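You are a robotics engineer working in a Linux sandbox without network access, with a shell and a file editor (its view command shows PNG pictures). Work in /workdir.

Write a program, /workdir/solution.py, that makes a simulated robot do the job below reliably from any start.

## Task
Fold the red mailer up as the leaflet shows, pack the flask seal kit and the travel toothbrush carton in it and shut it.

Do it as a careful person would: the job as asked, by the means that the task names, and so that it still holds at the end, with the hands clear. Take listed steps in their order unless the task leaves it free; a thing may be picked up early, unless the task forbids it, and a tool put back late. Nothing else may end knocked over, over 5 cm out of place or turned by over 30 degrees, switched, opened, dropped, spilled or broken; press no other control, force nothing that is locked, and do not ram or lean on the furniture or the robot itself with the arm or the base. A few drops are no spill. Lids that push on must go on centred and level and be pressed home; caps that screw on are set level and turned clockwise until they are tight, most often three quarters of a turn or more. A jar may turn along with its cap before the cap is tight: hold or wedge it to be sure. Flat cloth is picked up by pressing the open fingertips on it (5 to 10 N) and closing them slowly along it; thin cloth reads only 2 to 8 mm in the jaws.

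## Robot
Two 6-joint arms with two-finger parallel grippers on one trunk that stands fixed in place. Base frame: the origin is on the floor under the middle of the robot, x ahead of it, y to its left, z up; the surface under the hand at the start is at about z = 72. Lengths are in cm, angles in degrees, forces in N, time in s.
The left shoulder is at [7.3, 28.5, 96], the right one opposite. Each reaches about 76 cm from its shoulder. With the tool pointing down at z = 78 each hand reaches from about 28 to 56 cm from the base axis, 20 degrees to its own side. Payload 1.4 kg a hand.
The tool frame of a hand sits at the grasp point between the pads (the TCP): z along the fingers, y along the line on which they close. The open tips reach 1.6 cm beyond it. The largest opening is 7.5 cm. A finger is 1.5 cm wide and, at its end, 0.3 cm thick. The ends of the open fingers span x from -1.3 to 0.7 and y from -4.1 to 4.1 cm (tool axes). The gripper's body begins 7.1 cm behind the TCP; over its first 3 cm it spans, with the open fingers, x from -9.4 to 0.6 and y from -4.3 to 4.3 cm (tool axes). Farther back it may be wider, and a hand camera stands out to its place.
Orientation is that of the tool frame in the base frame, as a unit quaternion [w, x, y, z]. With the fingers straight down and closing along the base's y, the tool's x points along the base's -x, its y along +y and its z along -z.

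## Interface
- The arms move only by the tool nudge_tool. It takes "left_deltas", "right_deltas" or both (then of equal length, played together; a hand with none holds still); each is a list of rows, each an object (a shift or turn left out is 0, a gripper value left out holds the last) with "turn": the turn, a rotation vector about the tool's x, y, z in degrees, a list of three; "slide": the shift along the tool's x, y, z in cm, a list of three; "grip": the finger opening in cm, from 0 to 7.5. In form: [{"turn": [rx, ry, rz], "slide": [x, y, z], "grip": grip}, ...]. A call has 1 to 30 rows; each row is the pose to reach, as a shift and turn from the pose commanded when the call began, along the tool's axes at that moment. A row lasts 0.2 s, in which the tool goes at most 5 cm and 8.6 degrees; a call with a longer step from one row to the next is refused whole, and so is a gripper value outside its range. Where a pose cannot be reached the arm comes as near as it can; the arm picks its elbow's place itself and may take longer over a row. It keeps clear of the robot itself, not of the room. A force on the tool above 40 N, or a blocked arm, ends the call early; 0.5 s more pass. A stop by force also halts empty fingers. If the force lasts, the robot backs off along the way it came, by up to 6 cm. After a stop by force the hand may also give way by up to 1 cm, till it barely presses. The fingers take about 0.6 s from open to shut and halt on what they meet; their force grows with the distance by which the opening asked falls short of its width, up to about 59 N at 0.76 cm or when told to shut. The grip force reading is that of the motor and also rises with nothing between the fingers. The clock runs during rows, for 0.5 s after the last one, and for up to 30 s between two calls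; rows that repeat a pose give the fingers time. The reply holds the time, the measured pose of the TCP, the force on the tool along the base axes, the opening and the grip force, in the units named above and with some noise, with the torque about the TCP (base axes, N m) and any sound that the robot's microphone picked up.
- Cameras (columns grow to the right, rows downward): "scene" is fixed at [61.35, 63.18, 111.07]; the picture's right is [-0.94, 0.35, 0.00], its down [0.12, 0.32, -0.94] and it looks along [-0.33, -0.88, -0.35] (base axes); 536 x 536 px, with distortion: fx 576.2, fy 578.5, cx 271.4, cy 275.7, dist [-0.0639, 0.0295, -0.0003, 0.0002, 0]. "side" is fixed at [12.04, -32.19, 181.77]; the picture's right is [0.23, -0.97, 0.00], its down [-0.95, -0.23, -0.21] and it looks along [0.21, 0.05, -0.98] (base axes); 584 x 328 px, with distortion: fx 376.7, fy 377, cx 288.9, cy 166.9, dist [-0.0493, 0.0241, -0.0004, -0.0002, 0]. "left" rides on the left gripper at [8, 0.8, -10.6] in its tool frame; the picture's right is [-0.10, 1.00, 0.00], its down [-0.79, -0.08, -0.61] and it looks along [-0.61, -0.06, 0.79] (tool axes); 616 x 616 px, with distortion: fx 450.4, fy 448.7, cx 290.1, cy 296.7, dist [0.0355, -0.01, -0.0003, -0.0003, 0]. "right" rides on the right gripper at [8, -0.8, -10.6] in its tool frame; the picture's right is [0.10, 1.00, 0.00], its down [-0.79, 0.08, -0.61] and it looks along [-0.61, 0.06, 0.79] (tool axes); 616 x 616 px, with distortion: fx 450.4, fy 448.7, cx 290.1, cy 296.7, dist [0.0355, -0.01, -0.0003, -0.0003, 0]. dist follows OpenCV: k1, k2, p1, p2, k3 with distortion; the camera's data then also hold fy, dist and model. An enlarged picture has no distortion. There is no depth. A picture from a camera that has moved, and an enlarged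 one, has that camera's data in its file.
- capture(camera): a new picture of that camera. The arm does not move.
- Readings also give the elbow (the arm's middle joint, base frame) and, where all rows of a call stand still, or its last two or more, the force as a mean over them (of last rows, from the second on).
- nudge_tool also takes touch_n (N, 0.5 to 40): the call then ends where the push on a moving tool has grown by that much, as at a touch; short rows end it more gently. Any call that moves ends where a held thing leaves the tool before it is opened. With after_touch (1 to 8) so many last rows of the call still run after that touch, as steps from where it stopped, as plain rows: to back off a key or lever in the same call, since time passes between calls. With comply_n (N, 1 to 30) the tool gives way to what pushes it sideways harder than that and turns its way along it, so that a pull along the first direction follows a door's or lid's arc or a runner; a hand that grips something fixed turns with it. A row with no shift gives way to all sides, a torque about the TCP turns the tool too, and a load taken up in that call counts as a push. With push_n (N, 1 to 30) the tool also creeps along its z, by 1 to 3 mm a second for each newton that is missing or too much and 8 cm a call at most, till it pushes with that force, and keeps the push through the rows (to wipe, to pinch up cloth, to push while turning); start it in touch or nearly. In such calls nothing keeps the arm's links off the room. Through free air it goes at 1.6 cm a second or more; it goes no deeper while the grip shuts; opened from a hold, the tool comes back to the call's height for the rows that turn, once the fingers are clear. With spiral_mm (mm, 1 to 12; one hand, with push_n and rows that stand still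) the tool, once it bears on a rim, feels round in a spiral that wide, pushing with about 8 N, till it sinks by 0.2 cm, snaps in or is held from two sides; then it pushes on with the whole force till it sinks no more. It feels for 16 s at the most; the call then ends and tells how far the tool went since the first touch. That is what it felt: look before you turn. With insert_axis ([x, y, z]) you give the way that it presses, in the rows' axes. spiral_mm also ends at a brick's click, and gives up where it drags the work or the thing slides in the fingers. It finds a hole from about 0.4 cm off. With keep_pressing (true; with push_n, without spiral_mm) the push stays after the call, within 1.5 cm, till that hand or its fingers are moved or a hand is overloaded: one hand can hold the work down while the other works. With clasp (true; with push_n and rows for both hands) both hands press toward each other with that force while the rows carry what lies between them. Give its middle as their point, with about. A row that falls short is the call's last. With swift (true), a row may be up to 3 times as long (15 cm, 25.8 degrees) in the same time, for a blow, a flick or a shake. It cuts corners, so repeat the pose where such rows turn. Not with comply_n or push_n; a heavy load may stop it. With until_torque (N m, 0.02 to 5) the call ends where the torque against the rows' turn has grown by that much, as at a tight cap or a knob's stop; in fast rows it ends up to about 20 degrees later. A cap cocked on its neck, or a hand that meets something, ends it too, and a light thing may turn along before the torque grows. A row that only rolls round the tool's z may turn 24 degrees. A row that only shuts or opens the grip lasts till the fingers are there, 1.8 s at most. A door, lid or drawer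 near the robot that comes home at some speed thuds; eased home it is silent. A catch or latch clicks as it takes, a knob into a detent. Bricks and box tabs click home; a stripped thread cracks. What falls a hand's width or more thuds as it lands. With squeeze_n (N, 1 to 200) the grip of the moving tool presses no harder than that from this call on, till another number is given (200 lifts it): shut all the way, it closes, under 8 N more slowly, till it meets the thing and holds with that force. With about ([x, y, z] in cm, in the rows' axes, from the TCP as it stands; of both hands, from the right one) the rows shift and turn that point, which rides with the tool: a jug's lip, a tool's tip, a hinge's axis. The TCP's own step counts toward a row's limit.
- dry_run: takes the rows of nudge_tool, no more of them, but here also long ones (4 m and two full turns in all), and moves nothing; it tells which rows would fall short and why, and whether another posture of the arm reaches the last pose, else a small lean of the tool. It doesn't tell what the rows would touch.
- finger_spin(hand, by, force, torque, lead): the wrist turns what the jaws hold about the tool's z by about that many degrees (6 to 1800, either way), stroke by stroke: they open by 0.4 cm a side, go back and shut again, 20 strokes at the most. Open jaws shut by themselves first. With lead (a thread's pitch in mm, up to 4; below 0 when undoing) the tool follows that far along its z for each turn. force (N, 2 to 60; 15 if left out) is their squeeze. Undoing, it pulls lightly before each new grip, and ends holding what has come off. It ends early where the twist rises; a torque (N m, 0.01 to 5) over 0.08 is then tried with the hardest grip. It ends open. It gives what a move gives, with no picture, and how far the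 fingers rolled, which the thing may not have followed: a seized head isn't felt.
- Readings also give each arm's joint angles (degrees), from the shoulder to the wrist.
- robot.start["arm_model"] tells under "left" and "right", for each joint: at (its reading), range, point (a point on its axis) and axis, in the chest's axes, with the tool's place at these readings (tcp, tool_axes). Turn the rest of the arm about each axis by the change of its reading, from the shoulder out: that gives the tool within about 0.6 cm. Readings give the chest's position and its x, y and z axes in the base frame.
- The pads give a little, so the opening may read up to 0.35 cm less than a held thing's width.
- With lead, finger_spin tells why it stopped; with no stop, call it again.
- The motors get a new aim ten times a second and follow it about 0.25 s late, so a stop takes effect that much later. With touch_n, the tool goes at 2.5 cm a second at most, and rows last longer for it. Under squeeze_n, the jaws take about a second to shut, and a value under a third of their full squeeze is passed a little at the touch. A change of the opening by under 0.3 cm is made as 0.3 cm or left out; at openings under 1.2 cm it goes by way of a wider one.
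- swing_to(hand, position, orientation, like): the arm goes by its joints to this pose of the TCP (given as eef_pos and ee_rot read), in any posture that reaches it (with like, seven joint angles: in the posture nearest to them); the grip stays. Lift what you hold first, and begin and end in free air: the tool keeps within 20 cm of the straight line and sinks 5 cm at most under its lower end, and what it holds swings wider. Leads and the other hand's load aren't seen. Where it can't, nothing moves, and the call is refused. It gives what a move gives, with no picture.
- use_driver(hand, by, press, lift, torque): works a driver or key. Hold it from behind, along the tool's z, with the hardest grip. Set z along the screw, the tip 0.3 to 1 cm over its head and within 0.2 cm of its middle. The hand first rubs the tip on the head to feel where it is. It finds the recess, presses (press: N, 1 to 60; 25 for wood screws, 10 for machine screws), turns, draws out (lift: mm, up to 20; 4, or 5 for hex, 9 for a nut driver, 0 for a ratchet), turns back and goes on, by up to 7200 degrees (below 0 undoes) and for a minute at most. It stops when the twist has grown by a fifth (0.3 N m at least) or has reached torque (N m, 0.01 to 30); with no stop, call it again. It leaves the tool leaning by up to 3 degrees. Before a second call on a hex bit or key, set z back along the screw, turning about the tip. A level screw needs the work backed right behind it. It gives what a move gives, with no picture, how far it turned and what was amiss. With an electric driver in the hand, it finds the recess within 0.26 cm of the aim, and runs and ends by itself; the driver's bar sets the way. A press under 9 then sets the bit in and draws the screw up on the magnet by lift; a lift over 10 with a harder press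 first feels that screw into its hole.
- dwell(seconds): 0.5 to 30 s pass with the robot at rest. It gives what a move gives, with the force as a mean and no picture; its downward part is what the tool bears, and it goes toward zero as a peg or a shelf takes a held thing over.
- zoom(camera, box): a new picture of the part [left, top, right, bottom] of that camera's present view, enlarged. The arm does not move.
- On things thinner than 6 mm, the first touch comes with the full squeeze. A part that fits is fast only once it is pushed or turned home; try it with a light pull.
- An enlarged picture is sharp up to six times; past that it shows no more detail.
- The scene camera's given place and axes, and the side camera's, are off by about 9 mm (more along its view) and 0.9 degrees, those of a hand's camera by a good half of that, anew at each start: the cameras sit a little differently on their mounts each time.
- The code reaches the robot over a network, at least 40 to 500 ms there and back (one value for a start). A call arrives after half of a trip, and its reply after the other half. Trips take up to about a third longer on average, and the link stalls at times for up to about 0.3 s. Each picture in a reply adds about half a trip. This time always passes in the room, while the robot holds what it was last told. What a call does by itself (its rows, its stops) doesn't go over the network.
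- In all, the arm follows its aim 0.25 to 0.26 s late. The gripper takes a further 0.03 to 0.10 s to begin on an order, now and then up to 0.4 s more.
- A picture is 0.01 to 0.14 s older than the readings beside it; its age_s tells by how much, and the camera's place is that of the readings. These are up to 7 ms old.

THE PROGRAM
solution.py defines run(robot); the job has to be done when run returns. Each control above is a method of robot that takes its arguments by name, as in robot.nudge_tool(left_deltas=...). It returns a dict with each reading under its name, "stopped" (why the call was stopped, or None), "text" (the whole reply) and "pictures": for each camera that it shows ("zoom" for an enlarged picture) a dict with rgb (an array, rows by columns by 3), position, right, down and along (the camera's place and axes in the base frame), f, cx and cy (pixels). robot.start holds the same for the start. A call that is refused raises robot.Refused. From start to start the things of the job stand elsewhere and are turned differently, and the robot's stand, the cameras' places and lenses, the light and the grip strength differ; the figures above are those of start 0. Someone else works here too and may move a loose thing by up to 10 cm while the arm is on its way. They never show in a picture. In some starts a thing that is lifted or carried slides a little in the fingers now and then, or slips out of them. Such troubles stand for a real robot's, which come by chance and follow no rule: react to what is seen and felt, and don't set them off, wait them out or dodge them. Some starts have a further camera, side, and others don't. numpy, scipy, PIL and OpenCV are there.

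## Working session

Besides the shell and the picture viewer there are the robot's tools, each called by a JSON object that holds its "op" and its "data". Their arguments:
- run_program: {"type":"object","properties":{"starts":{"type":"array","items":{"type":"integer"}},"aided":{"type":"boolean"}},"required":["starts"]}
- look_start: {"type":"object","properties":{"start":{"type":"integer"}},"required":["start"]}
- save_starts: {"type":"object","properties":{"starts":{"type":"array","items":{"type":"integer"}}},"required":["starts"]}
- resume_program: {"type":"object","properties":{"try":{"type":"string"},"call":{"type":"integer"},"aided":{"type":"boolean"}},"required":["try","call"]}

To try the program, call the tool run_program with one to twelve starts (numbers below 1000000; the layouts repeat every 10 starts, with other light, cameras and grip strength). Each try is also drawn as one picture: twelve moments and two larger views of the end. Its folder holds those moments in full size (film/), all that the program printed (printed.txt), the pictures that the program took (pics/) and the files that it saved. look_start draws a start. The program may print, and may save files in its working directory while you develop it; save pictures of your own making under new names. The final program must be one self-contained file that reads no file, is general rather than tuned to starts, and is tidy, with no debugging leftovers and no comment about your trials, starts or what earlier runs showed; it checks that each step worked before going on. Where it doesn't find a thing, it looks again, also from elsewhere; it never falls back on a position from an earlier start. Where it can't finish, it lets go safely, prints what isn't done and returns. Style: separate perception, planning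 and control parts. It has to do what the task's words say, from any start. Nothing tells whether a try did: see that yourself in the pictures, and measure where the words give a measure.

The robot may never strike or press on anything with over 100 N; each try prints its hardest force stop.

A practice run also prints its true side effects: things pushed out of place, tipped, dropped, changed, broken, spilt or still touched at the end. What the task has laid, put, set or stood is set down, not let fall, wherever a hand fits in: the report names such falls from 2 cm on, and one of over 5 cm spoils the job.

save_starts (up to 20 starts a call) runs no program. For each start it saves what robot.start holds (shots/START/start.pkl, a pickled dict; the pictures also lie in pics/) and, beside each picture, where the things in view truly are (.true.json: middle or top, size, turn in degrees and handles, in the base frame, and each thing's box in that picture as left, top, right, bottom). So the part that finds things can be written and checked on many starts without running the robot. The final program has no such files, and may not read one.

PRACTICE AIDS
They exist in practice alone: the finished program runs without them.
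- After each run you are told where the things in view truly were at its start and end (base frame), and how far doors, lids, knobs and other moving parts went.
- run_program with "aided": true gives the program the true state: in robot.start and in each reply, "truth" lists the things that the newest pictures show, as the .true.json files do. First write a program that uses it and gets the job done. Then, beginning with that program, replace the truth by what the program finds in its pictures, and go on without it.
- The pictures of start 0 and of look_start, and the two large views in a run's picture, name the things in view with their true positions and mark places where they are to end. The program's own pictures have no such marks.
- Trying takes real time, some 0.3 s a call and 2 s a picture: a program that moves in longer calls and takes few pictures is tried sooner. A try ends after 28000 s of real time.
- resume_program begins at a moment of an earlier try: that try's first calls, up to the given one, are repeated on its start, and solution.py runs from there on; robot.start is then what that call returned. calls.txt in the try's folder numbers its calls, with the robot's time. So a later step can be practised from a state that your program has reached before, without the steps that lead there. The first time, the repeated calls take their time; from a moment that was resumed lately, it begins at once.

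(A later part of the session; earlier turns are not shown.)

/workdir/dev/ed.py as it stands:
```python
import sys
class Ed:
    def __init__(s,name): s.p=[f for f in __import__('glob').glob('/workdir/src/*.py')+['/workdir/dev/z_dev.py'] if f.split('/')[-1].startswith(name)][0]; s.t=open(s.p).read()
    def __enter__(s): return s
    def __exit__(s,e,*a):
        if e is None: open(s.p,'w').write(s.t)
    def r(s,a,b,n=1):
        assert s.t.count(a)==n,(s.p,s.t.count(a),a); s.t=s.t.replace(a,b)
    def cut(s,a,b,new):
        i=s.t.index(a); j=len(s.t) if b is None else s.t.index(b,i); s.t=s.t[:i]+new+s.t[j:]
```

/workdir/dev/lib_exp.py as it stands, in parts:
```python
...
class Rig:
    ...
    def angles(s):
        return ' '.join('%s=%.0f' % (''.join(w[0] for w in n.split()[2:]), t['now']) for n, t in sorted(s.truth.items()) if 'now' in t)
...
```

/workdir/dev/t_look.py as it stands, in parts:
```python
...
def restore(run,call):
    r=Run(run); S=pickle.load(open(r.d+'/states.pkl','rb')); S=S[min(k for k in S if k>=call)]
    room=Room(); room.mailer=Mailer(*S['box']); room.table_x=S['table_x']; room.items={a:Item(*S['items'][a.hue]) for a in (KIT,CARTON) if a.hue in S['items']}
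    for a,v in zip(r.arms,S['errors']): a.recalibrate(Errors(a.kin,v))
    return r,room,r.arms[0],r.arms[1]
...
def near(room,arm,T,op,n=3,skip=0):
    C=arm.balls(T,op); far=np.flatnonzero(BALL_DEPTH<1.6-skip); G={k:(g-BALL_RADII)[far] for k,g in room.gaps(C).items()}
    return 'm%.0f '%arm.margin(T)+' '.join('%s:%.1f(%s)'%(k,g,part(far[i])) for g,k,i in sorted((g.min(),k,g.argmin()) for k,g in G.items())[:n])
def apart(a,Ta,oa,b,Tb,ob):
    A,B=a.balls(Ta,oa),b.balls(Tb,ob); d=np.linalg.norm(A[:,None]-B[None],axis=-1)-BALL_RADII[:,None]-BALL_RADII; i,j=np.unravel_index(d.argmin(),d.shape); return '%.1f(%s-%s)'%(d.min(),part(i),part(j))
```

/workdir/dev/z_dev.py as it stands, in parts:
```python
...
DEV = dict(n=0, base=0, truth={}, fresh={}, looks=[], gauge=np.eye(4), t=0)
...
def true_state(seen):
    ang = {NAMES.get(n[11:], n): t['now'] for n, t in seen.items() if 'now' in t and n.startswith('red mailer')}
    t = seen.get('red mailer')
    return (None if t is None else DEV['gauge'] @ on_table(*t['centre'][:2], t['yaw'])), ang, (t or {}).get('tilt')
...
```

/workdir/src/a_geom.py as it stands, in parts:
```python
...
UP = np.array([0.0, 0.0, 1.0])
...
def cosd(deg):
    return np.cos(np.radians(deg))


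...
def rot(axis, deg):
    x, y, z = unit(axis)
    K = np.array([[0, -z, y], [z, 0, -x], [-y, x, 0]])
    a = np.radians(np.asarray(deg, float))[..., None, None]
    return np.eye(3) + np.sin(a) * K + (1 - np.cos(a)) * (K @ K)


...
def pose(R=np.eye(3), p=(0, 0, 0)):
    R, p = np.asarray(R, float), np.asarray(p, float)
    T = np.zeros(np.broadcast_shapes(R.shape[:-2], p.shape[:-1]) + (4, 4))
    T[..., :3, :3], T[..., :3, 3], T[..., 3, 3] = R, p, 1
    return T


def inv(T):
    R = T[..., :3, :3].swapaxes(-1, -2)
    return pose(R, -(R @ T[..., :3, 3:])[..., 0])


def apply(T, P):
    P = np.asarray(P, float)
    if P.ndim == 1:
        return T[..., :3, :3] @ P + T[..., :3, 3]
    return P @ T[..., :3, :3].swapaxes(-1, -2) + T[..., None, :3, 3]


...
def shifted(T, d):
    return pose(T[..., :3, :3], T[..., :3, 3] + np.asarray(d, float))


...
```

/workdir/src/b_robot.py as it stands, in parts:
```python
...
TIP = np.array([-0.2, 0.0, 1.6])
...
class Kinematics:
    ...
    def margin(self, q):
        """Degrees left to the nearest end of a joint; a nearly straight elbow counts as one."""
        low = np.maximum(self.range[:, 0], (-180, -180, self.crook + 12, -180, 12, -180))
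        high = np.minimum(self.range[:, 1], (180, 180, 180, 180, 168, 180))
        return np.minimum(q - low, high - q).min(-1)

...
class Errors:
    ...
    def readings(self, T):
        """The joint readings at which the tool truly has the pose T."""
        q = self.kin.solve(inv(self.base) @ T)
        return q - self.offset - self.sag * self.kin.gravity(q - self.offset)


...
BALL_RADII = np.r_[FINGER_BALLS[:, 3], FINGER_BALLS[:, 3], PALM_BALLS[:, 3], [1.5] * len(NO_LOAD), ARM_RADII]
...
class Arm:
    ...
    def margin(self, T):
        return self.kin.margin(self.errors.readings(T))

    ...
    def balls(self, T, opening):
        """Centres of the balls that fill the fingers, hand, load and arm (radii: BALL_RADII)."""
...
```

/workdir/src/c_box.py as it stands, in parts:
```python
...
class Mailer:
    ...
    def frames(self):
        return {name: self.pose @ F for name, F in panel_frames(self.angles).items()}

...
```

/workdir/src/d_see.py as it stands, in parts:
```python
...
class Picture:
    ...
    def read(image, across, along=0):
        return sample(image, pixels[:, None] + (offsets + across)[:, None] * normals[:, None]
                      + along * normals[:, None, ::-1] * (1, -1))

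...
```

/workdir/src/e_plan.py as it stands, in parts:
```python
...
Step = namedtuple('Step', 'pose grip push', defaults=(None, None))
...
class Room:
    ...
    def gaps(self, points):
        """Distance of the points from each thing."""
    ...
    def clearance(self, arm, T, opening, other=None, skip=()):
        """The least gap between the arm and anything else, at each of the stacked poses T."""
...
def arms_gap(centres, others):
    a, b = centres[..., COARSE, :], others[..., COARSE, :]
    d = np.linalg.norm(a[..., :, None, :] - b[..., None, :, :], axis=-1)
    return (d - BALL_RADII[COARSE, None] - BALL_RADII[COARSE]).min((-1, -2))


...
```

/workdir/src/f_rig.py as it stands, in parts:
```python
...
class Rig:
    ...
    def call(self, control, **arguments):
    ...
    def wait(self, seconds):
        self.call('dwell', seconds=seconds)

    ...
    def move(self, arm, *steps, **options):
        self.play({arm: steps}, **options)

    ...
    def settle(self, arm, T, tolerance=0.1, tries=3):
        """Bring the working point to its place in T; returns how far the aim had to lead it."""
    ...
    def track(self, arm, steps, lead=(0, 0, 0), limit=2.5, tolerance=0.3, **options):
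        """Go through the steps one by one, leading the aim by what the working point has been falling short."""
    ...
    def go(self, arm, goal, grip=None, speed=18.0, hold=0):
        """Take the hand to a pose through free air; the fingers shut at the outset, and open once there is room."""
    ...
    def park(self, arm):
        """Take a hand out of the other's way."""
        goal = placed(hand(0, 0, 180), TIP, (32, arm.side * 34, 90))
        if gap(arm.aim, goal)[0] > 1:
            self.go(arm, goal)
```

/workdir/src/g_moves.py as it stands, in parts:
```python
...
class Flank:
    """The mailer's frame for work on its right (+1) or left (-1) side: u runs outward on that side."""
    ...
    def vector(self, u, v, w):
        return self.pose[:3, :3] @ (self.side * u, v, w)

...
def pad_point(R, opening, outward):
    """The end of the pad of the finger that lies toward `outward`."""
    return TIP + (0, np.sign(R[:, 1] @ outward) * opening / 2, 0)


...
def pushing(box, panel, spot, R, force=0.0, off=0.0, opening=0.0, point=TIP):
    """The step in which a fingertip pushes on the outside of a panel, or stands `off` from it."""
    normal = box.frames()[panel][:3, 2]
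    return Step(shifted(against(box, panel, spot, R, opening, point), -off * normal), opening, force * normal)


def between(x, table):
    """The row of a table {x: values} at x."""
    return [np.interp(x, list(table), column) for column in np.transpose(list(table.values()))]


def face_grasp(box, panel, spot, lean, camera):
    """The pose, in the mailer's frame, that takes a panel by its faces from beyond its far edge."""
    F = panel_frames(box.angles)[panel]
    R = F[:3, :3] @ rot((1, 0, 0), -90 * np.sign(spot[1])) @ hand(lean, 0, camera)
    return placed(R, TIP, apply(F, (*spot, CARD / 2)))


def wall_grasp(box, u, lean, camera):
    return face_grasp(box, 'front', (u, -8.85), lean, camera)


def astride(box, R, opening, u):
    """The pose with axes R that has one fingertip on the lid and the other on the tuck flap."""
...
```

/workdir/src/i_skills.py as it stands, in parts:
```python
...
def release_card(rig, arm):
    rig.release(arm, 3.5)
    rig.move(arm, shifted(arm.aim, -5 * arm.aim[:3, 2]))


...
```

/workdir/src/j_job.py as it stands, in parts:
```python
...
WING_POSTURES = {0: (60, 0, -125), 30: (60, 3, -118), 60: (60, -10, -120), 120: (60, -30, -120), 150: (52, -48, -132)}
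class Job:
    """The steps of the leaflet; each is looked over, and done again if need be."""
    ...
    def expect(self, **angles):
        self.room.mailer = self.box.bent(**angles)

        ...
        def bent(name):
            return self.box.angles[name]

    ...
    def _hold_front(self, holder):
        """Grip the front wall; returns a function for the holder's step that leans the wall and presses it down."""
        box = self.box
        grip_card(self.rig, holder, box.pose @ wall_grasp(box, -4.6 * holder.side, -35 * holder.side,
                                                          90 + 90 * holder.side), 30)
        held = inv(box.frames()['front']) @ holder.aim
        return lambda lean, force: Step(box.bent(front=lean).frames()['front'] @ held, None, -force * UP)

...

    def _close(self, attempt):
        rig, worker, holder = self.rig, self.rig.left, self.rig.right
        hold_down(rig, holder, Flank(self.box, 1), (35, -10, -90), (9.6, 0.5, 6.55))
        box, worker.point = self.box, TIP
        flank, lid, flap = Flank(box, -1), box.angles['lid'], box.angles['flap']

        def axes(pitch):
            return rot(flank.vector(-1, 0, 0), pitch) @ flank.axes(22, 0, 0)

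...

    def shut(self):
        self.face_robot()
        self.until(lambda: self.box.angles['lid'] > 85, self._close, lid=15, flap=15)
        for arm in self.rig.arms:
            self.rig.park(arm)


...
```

```bash
cd /workdir; cat > /tmp/e.py <<'E'
exec(open('dev/ed.py').read())
with Ed('j') as e:
    e.cut("    def _close(self, attempt):","    def shut(self)",'''    def _over_lid(self, pitch):
        """The left hand's axes for work on the lid, with the wrist leant toward the robot by that angle."""
        flank = Flank(self.box, -1)
        return rot(flank.vector(-1, 0, 0), pitch) @ flank.axes(22, 0, 0)

    def _tucking(self, angle, force=0.0, off=0.0):
        """The step in which the nearer finger has bent the flap to that angle; the lid gives a little."""
        box = self.box
        lid = box.angles['lid'] + np.interp(angle - box.angles['flap'], (0, 20), (0, 15))
        R = self._over_lid(lid + np.interp(angle, (40, 116), (12, -26)))
        return pushing(box.bent(flap=angle, lid=lid), 'flap', (-2, 25.7), R, force, off, 6.0,
                       pad_point(R, 6.0, -box.pose[:3, 1]))

    def _lowering(self, lid, flap=132):
        """The step of jaws that hold the lid and its flap between them."""
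        box, opening = self.box.bent(flap=flap, lid=lid), 8.6 * cosd(flap / 2)
        F = box.frames()['lid']
        return Step(astride(box, self._over_lid(lid + flap / 2 - 90), opening, -2), opening, F[:3, :3] @ (0, -2, 2.5))

    def _pressing(self, lid, pitch, opening, force=5.0, off=0.0):
        """The step in which the farther finger presses on the lid."""
        R = self._over_lid(pitch)
        return pushing(self.box.bent(lid=lid), 'lid', (-2, 17), R, force, off, opening,
                       pad_point(R, opening, self.box.pose[:3, 1]))

    def _close(self, _):
        """Pinch the flap against the lid, lower the two until the flap's edge is inside, then press the lid home."""
        rig, worker, holder = self.rig, self.rig.left, self.rig.right
        lid, flap = self.box.angles['lid'], self.box.angles['flap']
        rig.park(worker)
        rig.move(holder, self._hold_front(holder)(self.box.angles['front'], 12), hold=1)
        worker.point = TIP
        rig.go(worker, self._tucking(flap - 5, 0, 3.5).pose, 6.0)
        rig.settle(worker, self._tucking(flap - 5, 0, 0.8).pose, 0.15, 1)
        lead = rig.track(worker, [self._tucking(a, 4) for a in np.linspace(flap + 10, 112, 5)], limit=1.5, speed=5)
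        lead = rig.track(worker, [self._lowering(lid + 16, a) for a in (116, 124, 132)], 0.5 * lead, 1.5, speed=4)
        release_card(rig, holder)
        rig.park(holder)
        lead = rig.track(worker, map(self._lowering, np.linspace(lid + 23, 68, 7)), lead, speed=5)
        rig.track(worker, [self._pressing(*p) for p in ((69, 34, 3.8), (70, 24, 4.2), (72, 12, 5), (78, 5, 6.8),
                                                        (88, 3, 6.8))], 0.7 * lead, speed=4)
        rig.move(worker, self._pressing(90, 3, 6.8, 16), hold=2)
        rig.wait(5)
        rig.move(worker, self._pressing(90, 3, 6.8, 0), self._pressing(90, 3, 6.8, 0, 6))
        self.expect(lid=91, flap=88, wingL=89, wingR=89)

''')
E
python3 /tmp/e.py; cat > /tmp/t2.py <<'E'
exec(open('/workdir/dev/t_look.py').read())
r,room,L,R=restore('73.4',596)
job=Job.__new__(Job); job.room=room; box=room.mailer
H=box.pose@wall_grasp(box,4.6,35,0); B=inv(box.pose)
def show(n,s,b):
    room.mailer=b; print(n,'tip',np.round(apply(B@s.pose,TIP),1),'o%.1f'%s.grip,near(room,L,s.pose,s.grip,3),'apart',apart(L,s.pose,s.grip,R,H,0.26),'| holder',near(room,R,H,0.26,3)); room.mailer=box
for a in (36,50,70,90,112): show('tuck%d'%a,job._tucking(a),box.bent(flap=a,lid=-3+np.interp(a-41,(0,20),(0,15))))
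for l,f in ((13,116),(13,132),(20,132),(30,132),(44,132),(56,132),(68,132)): show('low%d,%d'%(l,f),job._lowering(l,f),box.bent(flap=f,lid=l))
for p in ((69, 34, 3.8), (70, 24, 4.2), (72, 12, 5), (78, 5, 6.8),(88, 3, 6.8)): show('press%d'%p[0],job._pressing(*p),box.bent(lid=p[0],flap=np.interp(p[0],(69,72,88),(125,102,92))))
E
python3 /tmp/t2.py
```

```text
tuck36 tip [-2.   6.6 20.7] o6.0 m21 flap:-0.0(f0) lid:4.2(f0) wingL:6.8(f1) apart 2.9(f7-arm10) | holder m50 front:-0.1(f0) flap:0.4(arm10) wingR:1.2(palm)
tuck50 tip [-2.   4.1 19.8] o6.0 m30 flap:-0.1(f0) lid:4.2(f0) wingL:6.4(f1) apart 2.7(f7-arm10) | holder m50 front:-0.1(f0) wingR:0.5(palm) flap:1.1(arm9)
tuck70 tip [-2.   1.8 17.5] o6.0 m35 flap:-0.0(f0) lid:2.3(f0) wingL:5.5(f3) apart 2.8(f7-arm10) | holder m50 flap:-1.4(palm) wingR:-0.5(palm) front:-0.1(f0)
tuck90 tip [-2.   1.7 15.4] o6.0 m24 flap:-0.0(f0) lid:1.2(f0) wingL:4.8(f7) apart 1.6(f7-arm10) | holder m50 flap:-1.2(palm) wingR:-0.5(palm) front:-0.1(f0)
tuck112 tip [-2.   2.3 13.2] o6.0 m8 flap:-0.0(f0) lid:1.1(f0) wingL:4.0(palm) apart 0.7(f7-arm10) | holder m50 wingR:-0.5(palm) front:-0.1(f0) flap:-0.0(palm)
low13,116 tip [-2.   1.9 12.9] o4.6 m-14 lid:-0.0(f0) flap:-0.0(f0) wingL:3.8(palm) apart 0.8(f7-arm10) | holder m50 wingR:-0.6(palm) front:-0.1(f0) flap:0.3(palm)
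low13,132 tip [-2.   2.3 12.6] o3.5 m11 lid:-0.0(f0) flap:-0.0(f0) wingL:3.6(palm) apart 0.8(f7-arm10) | holder m50 wingR:-0.6(palm) front:-0.1(f0) innerR:1.5(f5)
low20,132 tip [-2.   1.6 12.2] o3.5 m26 flap:-0.0(f0) lid:-0.0(f0) wingL:3.6(palm) apart 1.2(f7-arm10) | holder m50 wingR:-0.5(palm) front:-0.1(f0) flap:1.4(palm)
low30,132 tip [-2.   0.6 11.5] o3.5 m44 flap:-0.0(f0) lid:-0.0(f0) wingL:3.6(palm) apart 1.5(f5-palm) | holder m50 wingR:-0.3(palm) front:-0.1(f0) flap:0.8(palm)
low44,132 tip [-2.  -0.4 10.2] o3.5 m65 flap:-0.0(f0) lid:-0.0(f0) wingL:3.6(palm) apart -0.7(f7-palm) | holder m50 flap:-0.6(palm) lid:-0.6(palm) wingR:-0.3(palm)
low56,132 tip [-2.  -1.1  9. ] o3.5 m53 flap:-0.0(f0) lid:-0.0(f0) front:2.7(f1) apart -1.1(f7-palm) | holder m50 flap:-0.4(f7) lid:-0.4(f7) wingR:-0.3(f7)
low68,132 tip [-2.  -1.5  7.6] o3.5 m43 lid:-0.0(f0) flap:-0.0(f0) front:1.0(f3) apart -1.3(f7-palm) | holder m50 flap:-1.4(f7) lid:-1.4(f7) wingR:-0.9(f7)
press69 tip [-2.  -1.5  7.6] o3.8 m50 flap:-0.2(f0) lid:0.0(f0) front:1.2(f2) apart -1.2(f7-palm) | holder m50 lid:-1.4(f7) flap:-1.3(f7) wingR:-0.9(f7)
press70 tip [-2.  -1.8  7.7] o4.2 m58 flap:-0.1(f0) lid:0.0(f0) front:1.1(f1) apart -0.9(f7-palm) | holder m50 lid:-1.2(f7) flap:-1.1(f7) wingR:-0.9(f7)
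press72 tip [-2.  -2.4  7.9] o5.0 m63 lid:-0.0(f0) flap:0.3(f0) front:0.7(f0) apart -1.4(f7-palm) | holder m50 flap:-1.1(f5) lid:-0.9(f7) wingR:-0.6(f7)
press78 tip [-2.  -3.5  7.6] o6.8 m56 lid:-0.0(f0) front:1.7(f0) flap:2.2(f0) apart -1.3(f7-palm) | holder m50 lid:-1.1(f5) flap:-0.9(f5) front:-0.1(f0)
press88 tip [-2.  -3.7  6.8] o6.8 m55 lid:-0.0(f0) front:1.6(f0) flap:2.3(f0) apart -1.3(f7-palm) | holder m50 lid:-0.6(f4) flap:-0.5(f3) front:-0.1(f0)
```

```bash
cd /workdir; cat > /tmp/t2.py <<'E'
exec(open('/workdir/dev/t_look.py').read())
r,room,L,R=restore('73.4',596)
job=Job.__new__(Job); job.room=room; box=room.mailer
_o=Job._over_lid; Job._over_lid=lambda s,p:_o(s,max(p,-4))
states=[(job._tucking(a),box.bent(flap=a,lid=-3+np.interp(a-41,(0,20),(0,15)))) for a in (36,70,90,112)]+[(job._lowering(l,f),box.bent(flap=f,lid=l)) for l,f in ((13,116),(13,132),(25,132))]
states.append((states[1][0],box.bent(flap=70,lid=22)))
print([round(float(L.margin(s.pose))) for s,b in states])
out=[]
for u,v,lean,cam in itertools.product((3.5,4.6,5.5,6.5),(-8.85,-9.6,-10.2),(35,45,55,62),(0,180)):
    H=box.pose@face_grasp(box,'front',(u,v),lean,cam); C=R.balls(H,0.26); C2=R.balls(H,3.6)
    g=min(min((x-BALL_RADII).min() for k,x in b.gaps(C).items() if k in('flap','wingR','lid')) for s,b in states)
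    g2=min((x-BALL_RADII).min() for k,x in box.gaps(C2).items() if k not in('front',))
    ga=min(arms_gap(L.balls(s.pose,s.grip),C) for s,b in states)
    out.append((min(g,2*g2,ga-1),g,g2,ga,R.margin(H),u,v,lean,cam))
for o in sorted(out)[::-1][:12]: print(np.round(o,1).tolist())
E
python3 /tmp/t2.py
```

```text
[21, 35, 24, 22, 24, 24, 35, 35]
[-0.7, -0.7, -0.1, 5.6, 22.5, 5.5, -10.2, 62.0, 0.0]
[-0.9, -0.9, -0.3, 5.3, 28.8, 6.5, -10.2, 55.0, 0.0]
[-0.9, -0.4, -0.5, 1.7, -2.3, 3.5, -10.2, 35.0, 180.0]
[-0.9, -0.9, -0.1, 5.3, 24.5, 3.5, -8.8, 62.0, 0.0]
[-0.9, -0.9, -0.3, 5.0, 30.4, 4.6, -8.8, 55.0, 0.0]
[-1.0, -0.5, -0.5, 5.7, 29.6, 5.5, -8.8, 55.0, 0.0]
[-1.0, 0.6, -0.5, 3.1, 3.8, 6.5, -10.2, 35.0, 180.0]
[-1.0, -0.9, -0.5, 5.7, 28.8, 6.5, -9.6, 55.0, 0.0]
[-1.0, -1.0, 0.5, 4.2, 31.3, 3.5, -8.8, 55.0, 0.0]
[-1.0, 0.7, -0.5, 3.2, 3.8, 6.5, -9.6, 35.0, 180.0]
[-1.0, -0.1, -0.5, 2.5, 1.7, 5.5, -10.2, 35.0, 180.0]
[-1.0, -1.0, 1.1, 1.5, 41.1, 3.5, -10.2, 45.0, 0.0]
```

```bash
cd /workdir; cat > /tmp/e.py <<'E'
exec(open('dev/ed.py').read())
with Ed('j') as e:
    e.r("rot(flank.vector(-1, 0, 0), pitch) @ flank.axes(22, 0, 0)","rot(flank.vector(-1, 0, 0), max(pitch, -4)) @ flank.axes(15, 0, 0)")
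    e.r('''        rig, worker, holder = self.rig, self.rig.left, self.rig.right
        lid, flap = self.box.angles['lid'], self.box.angles['flap']
        rig.park(worker)
        rig.move(holder, self._hold_front(holder)(self.box.angles['front'], 12), hold=1)
        worker.point = TIP
''','''        rig, worker = self.rig, self.rig.left
        lid, flap, worker.point = self.box.angles['lid'], self.box.angles['flap'], TIP
        rig.park(rig.right)
''')
    e.r('''        release_card(rig, holder)
        rig.park(holder)
''','')
    e.r("(-2, 25.7)","(0, 25.7)"); e.r("opening, -2), opening","opening, 0), opening"); e.r("(-2, 17)","(0, 17)")
with Ed('z') as e:
    e.r("s.call('capture', camera=SPY); P, ang, tilt = true_state(DEV['last'])","seen = {}\n                for c in SPY.split(): s.call('capture', camera=c); seen.update(DEV['last'])\n                P, ang, tilt = true_state(seen)")
E
python3 /tmp/e.py; dev/mk "RESUME=('073_start4',596,7); LAST=9; VERBOSE=('_close',); SPY='scene'; ACTIONS=1"
```

```text
(no output)
```

{"op": "resume_program", "data": {"try": "073_start4", "call": 596, "aided": true}}

```text
start 4: the program ran to its end; ended at 1359 s after 9 calls; force stops 0; side effects: none; picture: runs/074_start4/film.png
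truly, at the start (base frame, cm): red mailer middle [45.6, 6.1, 72.1], turned -102.0 degrees; flask seal kit middle [56.2, 40.2, 72.9], turned -168.0 degrees; red mailer inside top [46.0, 6.0, 72.3], turned -102.0 degrees; travel toothbrush carton middle [52.6, -21.5, 72.9], turned -156.0 degrees; red mailer right inner wall middle [41.3, -13.3, 72.1], turned to -0.0 degrees (shut 90.0, open 0.0); red mailer right wall top middle [42.0, -10.0, 72.1], turned to -0.0 degrees (shut 90.0, open 0.0); red mailer left inner wall middle [49.9, 25.5, 72.1], turned to -0.0 degrees (shut 90.0, open 0.0)
truly, at the end (base frame, cm): red mailer middle [40.6, 0.4, 72.1], turned -89.0 degrees; flask seal kit middle [40.8, 0.5, 73.2], turned -179.0 degrees; red mailer inside top [41.0, 0.4, 72.3], turned -89.0 degrees; travel toothbrush carton middle [39.9, 0.5, 75.0], turned -89.0 degrees; red mailer right lid wing middle [43.9, -8.5, 83.5], turned to 84.2 degrees (shut 90.0, open 0.0); red mailer left lid wing middle [43.6, 9.3, 83.5], turned to 87.2 degrees (shut 90.0, open 0.0); red mailer tuck flap middle [44.5, 0.5, 90.6], turned to 39.4 degrees (shut 90.0, open 0.0); red mailer right wall top middle [40.7, -9.1, 78.5], turned to 85.0 degrees (shut 90.0, open 0.0); red mailer left wall top middle [40.5, 10.0, 78.5], turned to 85.5 degrees (shut 90.0, open 0.0); red mailer right outer wall middle [40.7, -9.4, 75.3], turned to 89.6 degrees (shut 90.0, open 0.0); red mailer right inner wall middle [40.7, -8.7, 75.4], turned to 94.3 degrees (shut 90.0, open 0.0); red mailer right front ear middle [37.8, -9.1, 75.2], turned to 89.4 degrees (shut 90.0, open 0.0); red mailer lid middle [46.0, 0.5, 83.4], turned to -1.3 degrees (shut 90.0, open 0.0); red mailer left front ear middle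 [37.5, 9.9, 75.2], turned to 89.4 degrees (shut 90.0, open 0.0); red mailer right back ear middle [43.7, -9.0, 75.2], turned to 89.4 degrees (shut 90.0, open 0.0); red mailer left inner wall middle [40.5, 9.6, 75.4], turned to 93.8 degrees (shut 90.0, open 0.0)
truly, parts that move: red mailer right inner wall turns from 90 (shut) to 0 (open) degrees: -0 at the start, -0 to 109.4 on the way, 94.3 at the end; red mailer right wall top turns from 90 (shut) to 0 (open) degrees: -0 at the start, -0 to 98.2 on the way, 85 at the end; red mailer left inner wall turns from 90 (shut) to 0 (open) degrees: -0 at the start, -0 to 110.3 on the way, 93.8 at the end; red mailer left lid wing turns from 90 (shut) to 0 (open) degrees: 0 at the start, 0 to 147.1 on the way, 87.2 at the end; red mailer left back ear turns from 90 (shut) to 0 (open) degrees: 82.9 at the start, 82.9 to 90.1 on the way, 89.4 at the end; red mailer left front ear turns from 90 (shut) to 0 (open) degrees: 88.7 at the start, 88.7 to 90.1 on the way, 89.4 at the end; red mailer left wall top turns from 90 (shut) to 0 (open) degrees: -0 at the start, -0 to 96.2 on the way, 85.5 at the end; red mailer left outer wall turns from 90 (shut) to 0 (open) degrees: 0.1 at the start, 0.1 to 90.4 on the way, 89.6 at the end
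```

```bash
cd /workdir; dev/lg 74
```

```text
--- 074_start4
== _close [] 0 call 596 t 0
TROUBLE a pose is out of the left arm's reach logged:2189 _close:2076 go:1091
#605  box 41.2 0.0 -90 err(-0.1 0.0 0)  lid=-3/-1 flap=41/39 tR=93/85 iR=87/94 tL=93/86 iL=87/94
== _close [] 1 call 605 t 1359.1
DONE call 605 t 1359.1
```

```bash
cd /workdir; cat > /tmp/t2.py <<'E'
exec(open('/workdir/dev/t_look.py').read())
r,room,L,R=restore('73.4',596)
job=Job.__new__(Job); job.room=room; box=room.mailer
for lean,cam,lo in itertools.product((15,22,30),(0,180),(-4,-20)):
    flank=Flank(box,-1)
    Job._over_lid=lambda s,p:rot(flank.vector(-1,0,0),max(p,lo))@flank.axes(lean,0,cam)
    S=[job._tucking(36,0,3.5)]+[job._tucking(a) for a in (36,70,90,112)]+[job._lowering(l,f) for l,f in ((13,116),(13,132),(25,132),(45,132),(68,132))]+[job._pressing(88,3,6.8),job._pressing(90,3,6.8,0,6)]
    print(lean,cam,lo,[round(float(L.margin(s.pose))) for s in S], np.round(L.errors.readings(S[0].pose)),np.round(L.errors.readings(S[4].pose)))
print(L.kin.range.tolist())
E
python3 /tmp/t2.py
```

```text
15 0 -4 [-30, 7, 26, 14, 10, 14, 13, 26, 60, 53, 46, 35] [ 34.  64.  -5. 110.  83. -56.] [ 36.  57.  45.  78.  76. -53.]
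15 0 -20 [-30, 7, 26, 14, -17, -36, -13, 26, 60, 53, 46, 35] [ 34.  64.  -5. 110.  83. -56.] [ 34.  74.   9. 103.  71. -55.]
15 180 -4 [2, 1, -2, -1, -1, -1, -1, -2, -4, -2, -6, -6] [ 26.  49.  45.  77.  81. 116.] [ 28.  45.  72.  65.  75. 119.]
15 180 -20 [2, 1, -2, -1, 1, -1, 1, -2, -4, -2, -6, -6] [ 26.  49.  45.  77.  81. 116.] [ 26.  53.  59.  77.  72. 117.]
22 0 -4 [-18, 18, 34, 23, 20, 23, 22, 34, 67, 47, 54, 43] [ 32.  63.   8.  94.  77. -58.] [ 34.  50.  58.  68.  70. -54.]
22 0 -20 [-18, 18, 34, 23, 5, -20, 8, 34, 67, 47, 54, 43] [ 32.  63.   8.  94.  77. -58.] [ 32.  61.  38.  83.  66. -55.]
22 180 -4 [4, 2, -1, 0, 1, 0, 0, -1, -2, 1, -5, -4] [ 23.  45.  55.  68.  74. 114.] [ 25.  42.  79.  58.  69. 117.]
22 180 -20 [4, 2, -1, 0, 2, 3, 1, -1, -2, 1, -5, -4] [ 23.  45.  55.  68.  74. 114.] [ 24.  49.  68.  69.  66. 116.]
30 0 -4 [12, 28, 43, 32, 30, 32, 32, 43, 63, 42, 57, 51] [ 29.  52.  38.  73.  69. -59.] [ 31.  45.  68.  58.  63. -54.]
30 0 -20 [12, 28, 43, 32, 17, 3, 20, 43, 63, 42, 57, 51] [ 29.  52.  38.  73.  69. -59.] [ 30.  54.  54.  71.  59. -55.]
30 180 -4 [5, 3, 1, 1, 1, 1, 1, 0, 0, 4, -3, -3] [ 21.  42.  63.  60.  66. 113.] [ 23.  41.  86.  49.  62. 117.]
30 180 -20 [5, 3, 1, 1, 2, 3, 2, 0, 0, 4, -3, -3] [ 21.  42.  63.  60.  66. 113.] [ 22.  47.  76.  60.  58. 116.]
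[[-148.0, 173.0], [-88.0, 118.0], [2.0, 175.0], [-88.0, 88.0], [2.0, 178.0], [-118.0, 118.0]]
```

```bash
cd /workdir; cat > /tmp/e.py <<'E'
exec(open('dev/ed.py').read())
with Ed('j') as e:
    e.r("max(pitch, -4)) @ flank.axes(15, 0, 0)","max(pitch, -4)) @ flank.axes(30, 0, 0)")
    e.r("rig.go(worker, self._tucking(flap - 5, 0, 3.5).pose, 6.0)","rig.go(worker, shifted(self._tucking(flap - 5, 0, 0.8).pose, 2 * UP), 6.0)")
E
python3 /tmp/e.py; dev/mk "RESUME=('073_start4',596,7); LAST=9; VERBOSE=('_close',); SPY='scene'; ACTIONS=1"
```

```text
(no output)
```

{"op": "resume_program", "data": {"try": "073_start4", "call": 596, "aided": true}}

```text
start 4: the program ran to its end; ended at 1427 s after 105 calls; force stops 0; side effects: none; picture: runs/075_start4/film.png
truly, at the start (base frame, cm): red mailer middle [45.6, 6.1, 72.1], turned -102.0 degrees; flask seal kit middle [56.2, 40.2, 72.9], turned -168.0 degrees; red mailer inside top [46.0, 6.0, 72.3], turned -102.0 degrees; travel toothbrush carton middle [52.6, -21.5, 72.9], turned -156.0 degrees; red mailer right inner wall middle [41.3, -13.3, 72.1], turned to -0.0 degrees (shut 90.0, open 0.0); red mailer right wall top middle [42.0, -10.0, 72.1], turned to -0.0 degrees (shut 90.0, open 0.0); red mailer left inner wall middle [49.9, 25.5, 72.1], turned to -0.0 degrees (shut 90.0, open 0.0)
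truly, at the end (base frame, cm): red mailer middle [49.7, -0.6, 72.1], turned -96.0 degrees; flask seal kit middle [49.3, -0.4, 73.2], turned 175.0 degrees; red mailer inside top [50.1, -0.6, 72.3], turned -96.0 degrees; travel toothbrush carton middle [48.3, -0.3, 75.0], turned -94.0 degrees; red mailer tuck flap middle [44.9, -0.1, 85.8], turned to 39.3 degrees (shut 90.0, open 0.0); red mailer right lid wing middle [48.7, -9.3, 80.3], turned to 88.0 degrees (shut 90.0, open 0.0); red mailer right wall top middle [48.7, -10.1, 78.5], turned to 85.0 degrees (shut 90.0, open 0.0); red mailer right front ear middle [45.8, -9.8, 75.2], turned to 89.4 degrees (shut 90.0, open 0.0); red mailer right outer wall middle [48.7, -10.4, 75.3], turned to 89.6 degrees (shut 90.0, open 0.0); red mailer right inner wall middle [48.7, -9.7, 75.4], turned to 94.3 degrees (shut 90.0, open 0.0); red mailer lid middle [51.2, -0.8, 82.0], turned to 44.3 degrees (shut 90.0, open 0.0); red mailer left lid wing middle [50.5, 8.1, 80.3], turned to 88.0 degrees (shut 90.0, open 0.0); red mailer left wall top middle [50.7, 8.9, 78.5], turned to 85.5 degrees (shut 90.0, open 0.0); red mailer left front ear middle [47.8, 9.2, 75.2], turned to 89.4 degrees (shut 90.0, open 0.0); red mailer front wall middle [44.5, -0.1, 75.3], turned to 89.6 degrees (shut 90.0, open 0.0); red mailer left inner wall middle [50.6, 8.5, 75.4], turned to 93.8 degrees (shut 90.0, open 0.0)
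truly, parts that move: red mailer right inner wall turns from 90 (shut) to 0 (open) degrees: -0 at the start, -0 to 94.3 on the way, 94.3 at the end; red mailer right wall top turns from 90 (shut) to 0 (open) degrees: -0 at the start, -0 to 85 on the way, 85 at the end; red mailer left inner wall turns from 90 (shut) to 0 (open) degrees: -0 at the start, -0 to 93.8 on the way, 93.8 at the end; red mailer right lid wing turns from 90 (shut) to 0 (open) degrees: 84.2 at the start, 84.2 to 88.9 on the way, 88 at the end; red mailer tuck flap turns from 90 (shut) to 0 (open) degrees: 39.4 at the start, 39.3 to 72.1 on the way, 39.3 at the end; red mailer left lid wing turns from 90 (shut) to 0 (open) degrees: 87.2 at the start, 87.2 to 88.9 on the way, 88 at the end; red mailer left wall top turns from 90 (shut) to 0 (open) degrees: 85.5 at the start, 85.5 to 85.5 on the way, 85.5 at the end; red mailer lid turns from 90 (shut) to 0 (open) degrees: -1.3 at the start, -1.3 to 85 on the way, 44.3 at the end
```

```bash
cd /workdir; dev/lg 75 | sed 's/^ *//' | awk '/^true/{printf "   %s",$0; next}{printf "\n%s",$0}' | cut -c1-170
```

```text
--- 075_start4
== _close [] 0 call 596 t 0
601 l at [-0.1, 7.2, 20.7] aim [0.0, 7.3, 21.2] F [1, 0, 0] o 6.01
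602 l at [0.0, 7.4, 21.4] aim [0.1, 7.4, 21.5] F [-5, -11, -5] o 6.01
603 l at [-0.3, 2.8, 18.7] aim [0.0, 4.0, 19.7] F [-3, -6, 0] o 5.99   true (0.0 -0.1 -0)  back=91 beL=90 flap=49 front=89 iL=94 iR=94 lid=13 oL=90 tL=86 tR=85 wL=87 wR=8
605 l at [-0.2, 3.4, 18.9] aim [0.2, 4.8, 20.5] F [0, -2, 1] o 5.99   true (-0.0 -0.7 -0)  lid=9
607 l at [-0.2, 3.4, 19.1] aim [0.3, 5.0, 20.8] F [-1, -2, 0] o 5.99   true (-0.0 -0.7 -0)  flap=46
609 l at [-0.1, 2.4, 18.4] aim [0.3, 2.8, 19.1] F [0, 3, 3] o 5.99   true (0.1 -1.0 -0)  flap=49 lid=13
611 l at [-0.1, 2.0, 18.2] aim [0.4, 2.4, 18.8] F [0, 3, 3] o 5.99   true (0.1 -1.0 -0)  lid=15
613 l at [-0.2, 2.0, 17.2] aim [0.4, 2.1, 17.0] F [-5, -9, 4] o 6.01   true (0.1 -1.0 -0)  flap=65
615 l at [-0.0, 1.5, 16.7] aim [0.6, 1.9, 16.5] F [-1, 2, 5] o 6.01   true (0.1 -1.0 -0)  flap=72 feL=89 lid=18
617 l at [0.0, 1.5, 16.6] aim [0.6, 2.0, 16.3] F [-2, -4, 6] o 6.01   true (0.1 -1.0 -0)  
619 l at [0.5, 1.5, 14.7] aim [0.6, 2.3, 14.5] F [1, -4, 5] o 6.02   true (0.7 0.9 -1)  flap=66 lid=33 wR=87
621 l at [0.5, 1.6, 14.8] aim [0.2, 2.5, 14.5] F [0, -4, 4] o 6.02   true (0.7 1.0 -1)  
623 l at [0.1, 2.0, 14.5] aim [-0.1, 2.6, 14.5] F [1, -2, 5] o 6.01   true (0.3 1.8 -1)  flap=62 lid=36
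625 l at [-0.2, 3.1, 13.4] aim [-0.2, 3.0, 13.6] F [2, 2, 4] o 6.01   true (0.2 4.1 -2)  flap=57 lid=45
627 l at [-0.0, 2.9, 13.6] aim [-0.1, 2.4, 13.7] F [4, 7, 1] o 6.01   true (0.2 4.1 -2)  flap=53
629 l at [-0.1, 2.9, 13.7] aim [-0.1, 1.9, 13.8] F [1, 1, 2] o 6.01   true (0.2 4.1 -2)  
631 l at [-0.2, 0.0, 12.6] aim [0.0, 1.1, 13.3] F [1, 3, 2] o 4.6   true (0.2 4.5 -3) tilt10 flap=49 lid=50
633 l at [-0.2, 0.8, 12.9] aim [0.1, 2.2, 13.7] F [0, -1, 2] o 4.6   true (0.2 4.6 -3) tilt6 flap=47
635 l at [-0.1, 1.4, 13.1] aim [0.3, 2.7, 13.9] F [-2, -2, 1] o 4.6   true (0.2 4.6 -3) tilt1 lid=48
637 l at [-0.0, 1.5, 13.1] aim [0.3, 3.1, 13.7] F [0, -3, 2] o 4.0   true (0.2 4.7 -3)  
639 l at [-0.0, 1.5, 12.9] aim [0.3, 3.2, 13.5] F [-1, -3, 2] o 4.0   true (0.2 4.7 -3)  flap=49
641 l at [0.1, 1.5, 12.8] aim [0.3, 3.2, 13.4] F [-5, -10, 2] o 4.0   true (0.2 4.7 -3)  
643 l at [0.0, 1.6, 12.8] aim [0.2, 3.6, 13.2] F [-1, -1, 3] o 3.52   true (0.2 4.7 -3)  
645 l at [0.0, 1.5, 12.6] aim [0.1, 3.6, 13.0] F [-1, -2, 3] o 3.52   true (0.2 4.7 -3)  lid=51
647 l at [-0.0, 1.6, 12.5] aim [0.1, 3.6, 13.0] F [1, -1, 4] o 3.52   true (0.2 4.7 -3)  
649 l at [0.1, 1.2, 12.0] aim [0.1, 3.0, 12.6] F [-1, -1, 3] o 3.52   true (0.2 4.8 -3)  lid=55
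651 l at [-0.1, 1.4, 12.0] aim [0.0, 3.2, 12.8] F [0, -3, 1] o 3.52   true (0.2 4.8 -3)  
653 l at [-0.1, 0.9, 11.5] aim [0.1, 2.5, 12.4] F [1, 2, 2] o 3.51   true (0.2 4.8 -3)  feR=89 lid=59
655 l at [-0.1, 0.4, 10.8] aim [0.1, 1.8, 11.9] F [1, 2, 1] o 3.51   true (0.2 4.8 -3)  lid=64
657 l at [-0.0, 0.3, 10.9] aim [0.2, 1.6, 12.0] F [1, 4, 0] o 3.51   true (0.2 4.8 -3)  flap=47
659 l at [-0.1, -0.1, 10.4] aim [0.2, 0.8, 11.4] F [1, 0, 0] o 3.51   true (0.2 4.8 -3)  lid=68 wR=89
661 l at [-0.1, -0.3, 10.3] aim [0.3, 0.5, 11.3] F [3, 6, 0] o 3.51   true (0.2 4.8 -3)  
663 l at [-0.2, -0.8, 9.5] aim [0.4, -0.1, 10.5] F [2, 2, 1] o 3.51   true (0.2 4.8 -3)  lid=72
665 l at [-0.2, -1.1, 8.5] aim [0.5, -0.5, 9.6] F [1, 0, 3] o 3.51   true (0.2 4.8 -3)  lid=77
667 l at [-0.1, -1.4, 7.7] aim [0.6, -0.9, 8.7] F [0, 1, 3] o 3.51   true (0.2 4.8 -3)  lid=82 wL=89
669 l at [-0.5, -3.0, 6.1] aim [0.5, -1.1, 8.4] F [1, 1, 0] o 3.81   true (0.2 4.9 -3)  flap=41 lid=85
671 l at [-0.4, -2.5, 6.5] aim [0.8, -0.0, 9.5] F [0, -1, 0] o 3.81   true (0.2 5.3 -3)  lid=83
673 l at [-0.4, -2.4, 6.6] aim [0.8, 0.1, 9.4] F [0, -1, 0] o 3.81   true (0.2 5.4 -3)  
675 l at [-0.3, -2.7, 7.1] aim [0.8, -0.3, 9.6] F [-5, -6, 4] o 4.2   true (0.2 5.5 -3)  
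677 l at [-0.4, -2.6, 7.1] aim [0.7, -0.2, 9.5] F [0, -2, 2] o 4.2   true (0.2 5.5 -3)  
679 l at [-0.3, -2.6, 7.0] aim [0.8, -0.2, 9.5] F [-1, -1, -2] o 4.2   true (0.2 5.5 -3)  
681 l at [-0.4, -2.8, 7.6] aim [0.8, -0.8, 9.7] F [-1, -3, 1] o 5.01   true (0.3 5.9 -3)  lid=80
683 l at [-0.2, -2.9, 7.6] aim [0.9, -0.8, 9.6] F [-2, -1, 0] o 5.01   true (0.3 5.9 -3)  
685 l at [-0.3, -2.9, 7.6] aim [0.9, -0.7, 9.6] F [-2, -2, 2] o 5.01   true (0.3 5.9 -3)  
687 l at [-0.2, -3.3, 7.6] aim [0.9, -1.8, 9.3] F [-1, -3, 0] o 6.8   true (0.3 6.7 -3)  
689 l at [-0.2, -3.4, 7.0] aim [1.0, -2.1, 8.5] F [-1, -2, 2] o 6.8   true (0.3 6.7 -3)  lid=84
691 l at [0.0, -3.5, 7.0] aim [1.1, -2.4, 8.5] F [0, 1, 3] o 6.8   true (0.3 6.7 -3)  
693 l at [-3.9, -7.4, 2.1] aim [-0.0, -3.7, 6.7] F [2, 2, 0] o 6.8   true (0.4 7.4 -6)  flap=45 lid=72 oR=90
696 l at [0.0, -3.6, 12.7] aim [-0.0, -3.7, 12.7] F [-1, 0, -2] o 6.8   true (1.2 9.1 -7)  flap=39 lid=44
#701  box 50.3 -0.9 -96 err(-0.2 -0.0 1)  lid=44/44 flap=38/39 tR=93/85 iR=87/94 tL=93/86 iL=87/94
== _close [] 1 call 701 t 1426.6
DONE call 701 t 1426.6
```

```bash
cd /workdir; cat > /tmp/t2.py <<'E'
exec(open('/workdir/dev/t_look.py').read())
r,room,L,R=restore('73.4',499)
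box=room.mailer; H=box.pose@wall_grasp(box,4.6,35,0)
for lean,cam,lid in itertools.product((45,55,65,75),(0,180),(-10,)):
    g=face_grasp(box,'flap',(-5.5,24.2),-lean,cam); held=inv(box.frames()['flap'])@box.pose@g
    ms=[];cl=[]
    for f in (0,40,80,110,125,140):
        b=box.bent(flap=f,lid=lid*min(1,f/40)); T=b.frames()['flap']@held; room.mailer=b
        ms.append(round(float(L.margin(T)))); cl.append(round(float(room.clearance(L,T,0.3,skip=['flap'])),1))
    print(lean,cam,lid,ms,cl,np.round(L.errors.readings(T)),near(room,L,T,0.3),apart(L,T,0.3,R,H,0.3))
print('wings')
for side,arm in ((1,R),(-1,L)):
  flank=Flank(box,side); wing='wing'+flank.letter
  for a in (0,30,60,90,120,148):
    b=box.bent(**{wing:a,'flap':76,'lid':-4+5*cosd(a)}); room.mailer=b
    s=pushing(b,wing,(12.5*side,16.8),flank.axes(*between(a,WING_POSTURES))); print(side,a,near(room,arm,s.pose,0,3))
E
python3 /tmp/t2.py
```

```text
45 0 -10 [11, 13, 22, -19, -34, -43] [2.0, 2.3, 1.8, 1.2, 0.9, -1.0] [  15.   80.  114. -131.   59.   78.] m-43 front:-1.0(cam) outerL:-0.9(cam) front_earL:-0.5(cam) 9.5(f0-f7)
45 180 -10 [35, 49, 25, -27, -40, -46] [2.2, 2.4, 2.3, 1.9, -0.7, -3.3] [  27.   87.  113. -134.   70. -109.] m-46 table:-3.3(arm8) outerL:-1.3(palm) innerL:-1.3(palm) 6.6(f7-f7)
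55 0 -10 [10, 13, 22, -13, -27, -37] [1.9, 1.4, 0.5, 0.4, -0.3, -0.9] [  12.   76.  114. -125.   47.   79.] m-37 outerL:-0.9(cam) wingL:-0.9(f7) front_earL:-0.5(cam) 9.5(f0-f7)
55 180 -10 [27, 36, 21, -25, -37, -44] [2.1, 2.3, 2.3, 2.0, -0.8, -1.7] [  22.   84.  116. -132.   56. -108.] m-44 table:-1.7(arm8) innerL:-1.5(palm) front_earL:-1.4(palm) 8.1(f7-f7)
65 0 -10 [7, 11, 22, -6, -19, -30] [0.7, -0.1, 0.1, -0.6, -1.0, -0.9] [   9.   71.  112. -118.   35.   78.] m-30 wingL:-0.9(f5) flap:-0.0(f0) lid:0.2(f3) 9.6(f0-f7)
65 180 -10 [17, 24, 19, -20, -32, -39] [2.1, 2.2, 2.2, 1.9, 0.2, -0.9] [  17.   80.  117. -127.   42. -108.] m-39 innerL:-0.9(f7) topL:-0.8(f7) front_earL:-0.3(f7) 9.2(f5-f7)
75 0 -10 [-3, 6, 13, 1, -9, -19] [-0.0, -0.6, -0.7, -0.5, -0.9, -1.4] [   8.   67.  109. -107.   24.   75.] m-19 wingL:-1.4(f7) lid:-0.2(f3) flap:-0.0(f0) 9.7(f0-f7)
75 180 -10 [8, 13, 17, -14, -25, -31] [2.1, 2.1, 2.1, 1.8, 1.5, -0.6] [  13.   75.  118. -119.   29. -110.] m-31 outerL:-0.6(f7) topL:-0.6(f7) innerL:-0.1(f7) 9.7(f1-f7)
wings
1 0 m18 zone2:-2.0(arm10) wingR:-0.0(f2) lid:3.6(f0)
1 30 m18 zone2:-0.8(arm10) wingR:0.0(f0) lid:3.7(f0)
1 60 m20 wingR:-0.0(f0) lid:3.4(f0) zone2:4.5(arm10)
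1 90 m24 wingR:0.0(f0) lid:3.1(f1) flap:4.3(f3)
1 120 m30 wingR:0.0(f0) lid:2.3(f2) flap:3.1(f5)
1 148 m19 wingR:-0.0(f0) lid:1.7(f0) flap:2.4(f5)
-1 0 m19 wingL:0.0(f2) lid:3.6(f0) back:5.0(f0)
-1 30 m19 wingL:0.0(f0) lid:3.7(f0) back:4.9(f2)
-1 60 m20 wingL:-0.0(f0) lid:3.4(f0) topL:5.2(f0)
-1 90 m25 wingL:0.0(f0) lid:3.1(f1) flap:4.3(f3)
-1 120 m32 wingL:-0.0(f0) lid:2.3(f2) flap:3.1(f5)
-1 148 m30 wingL:-0.0(f0) lid:1.7(f0) flap:2.4(f5)
```

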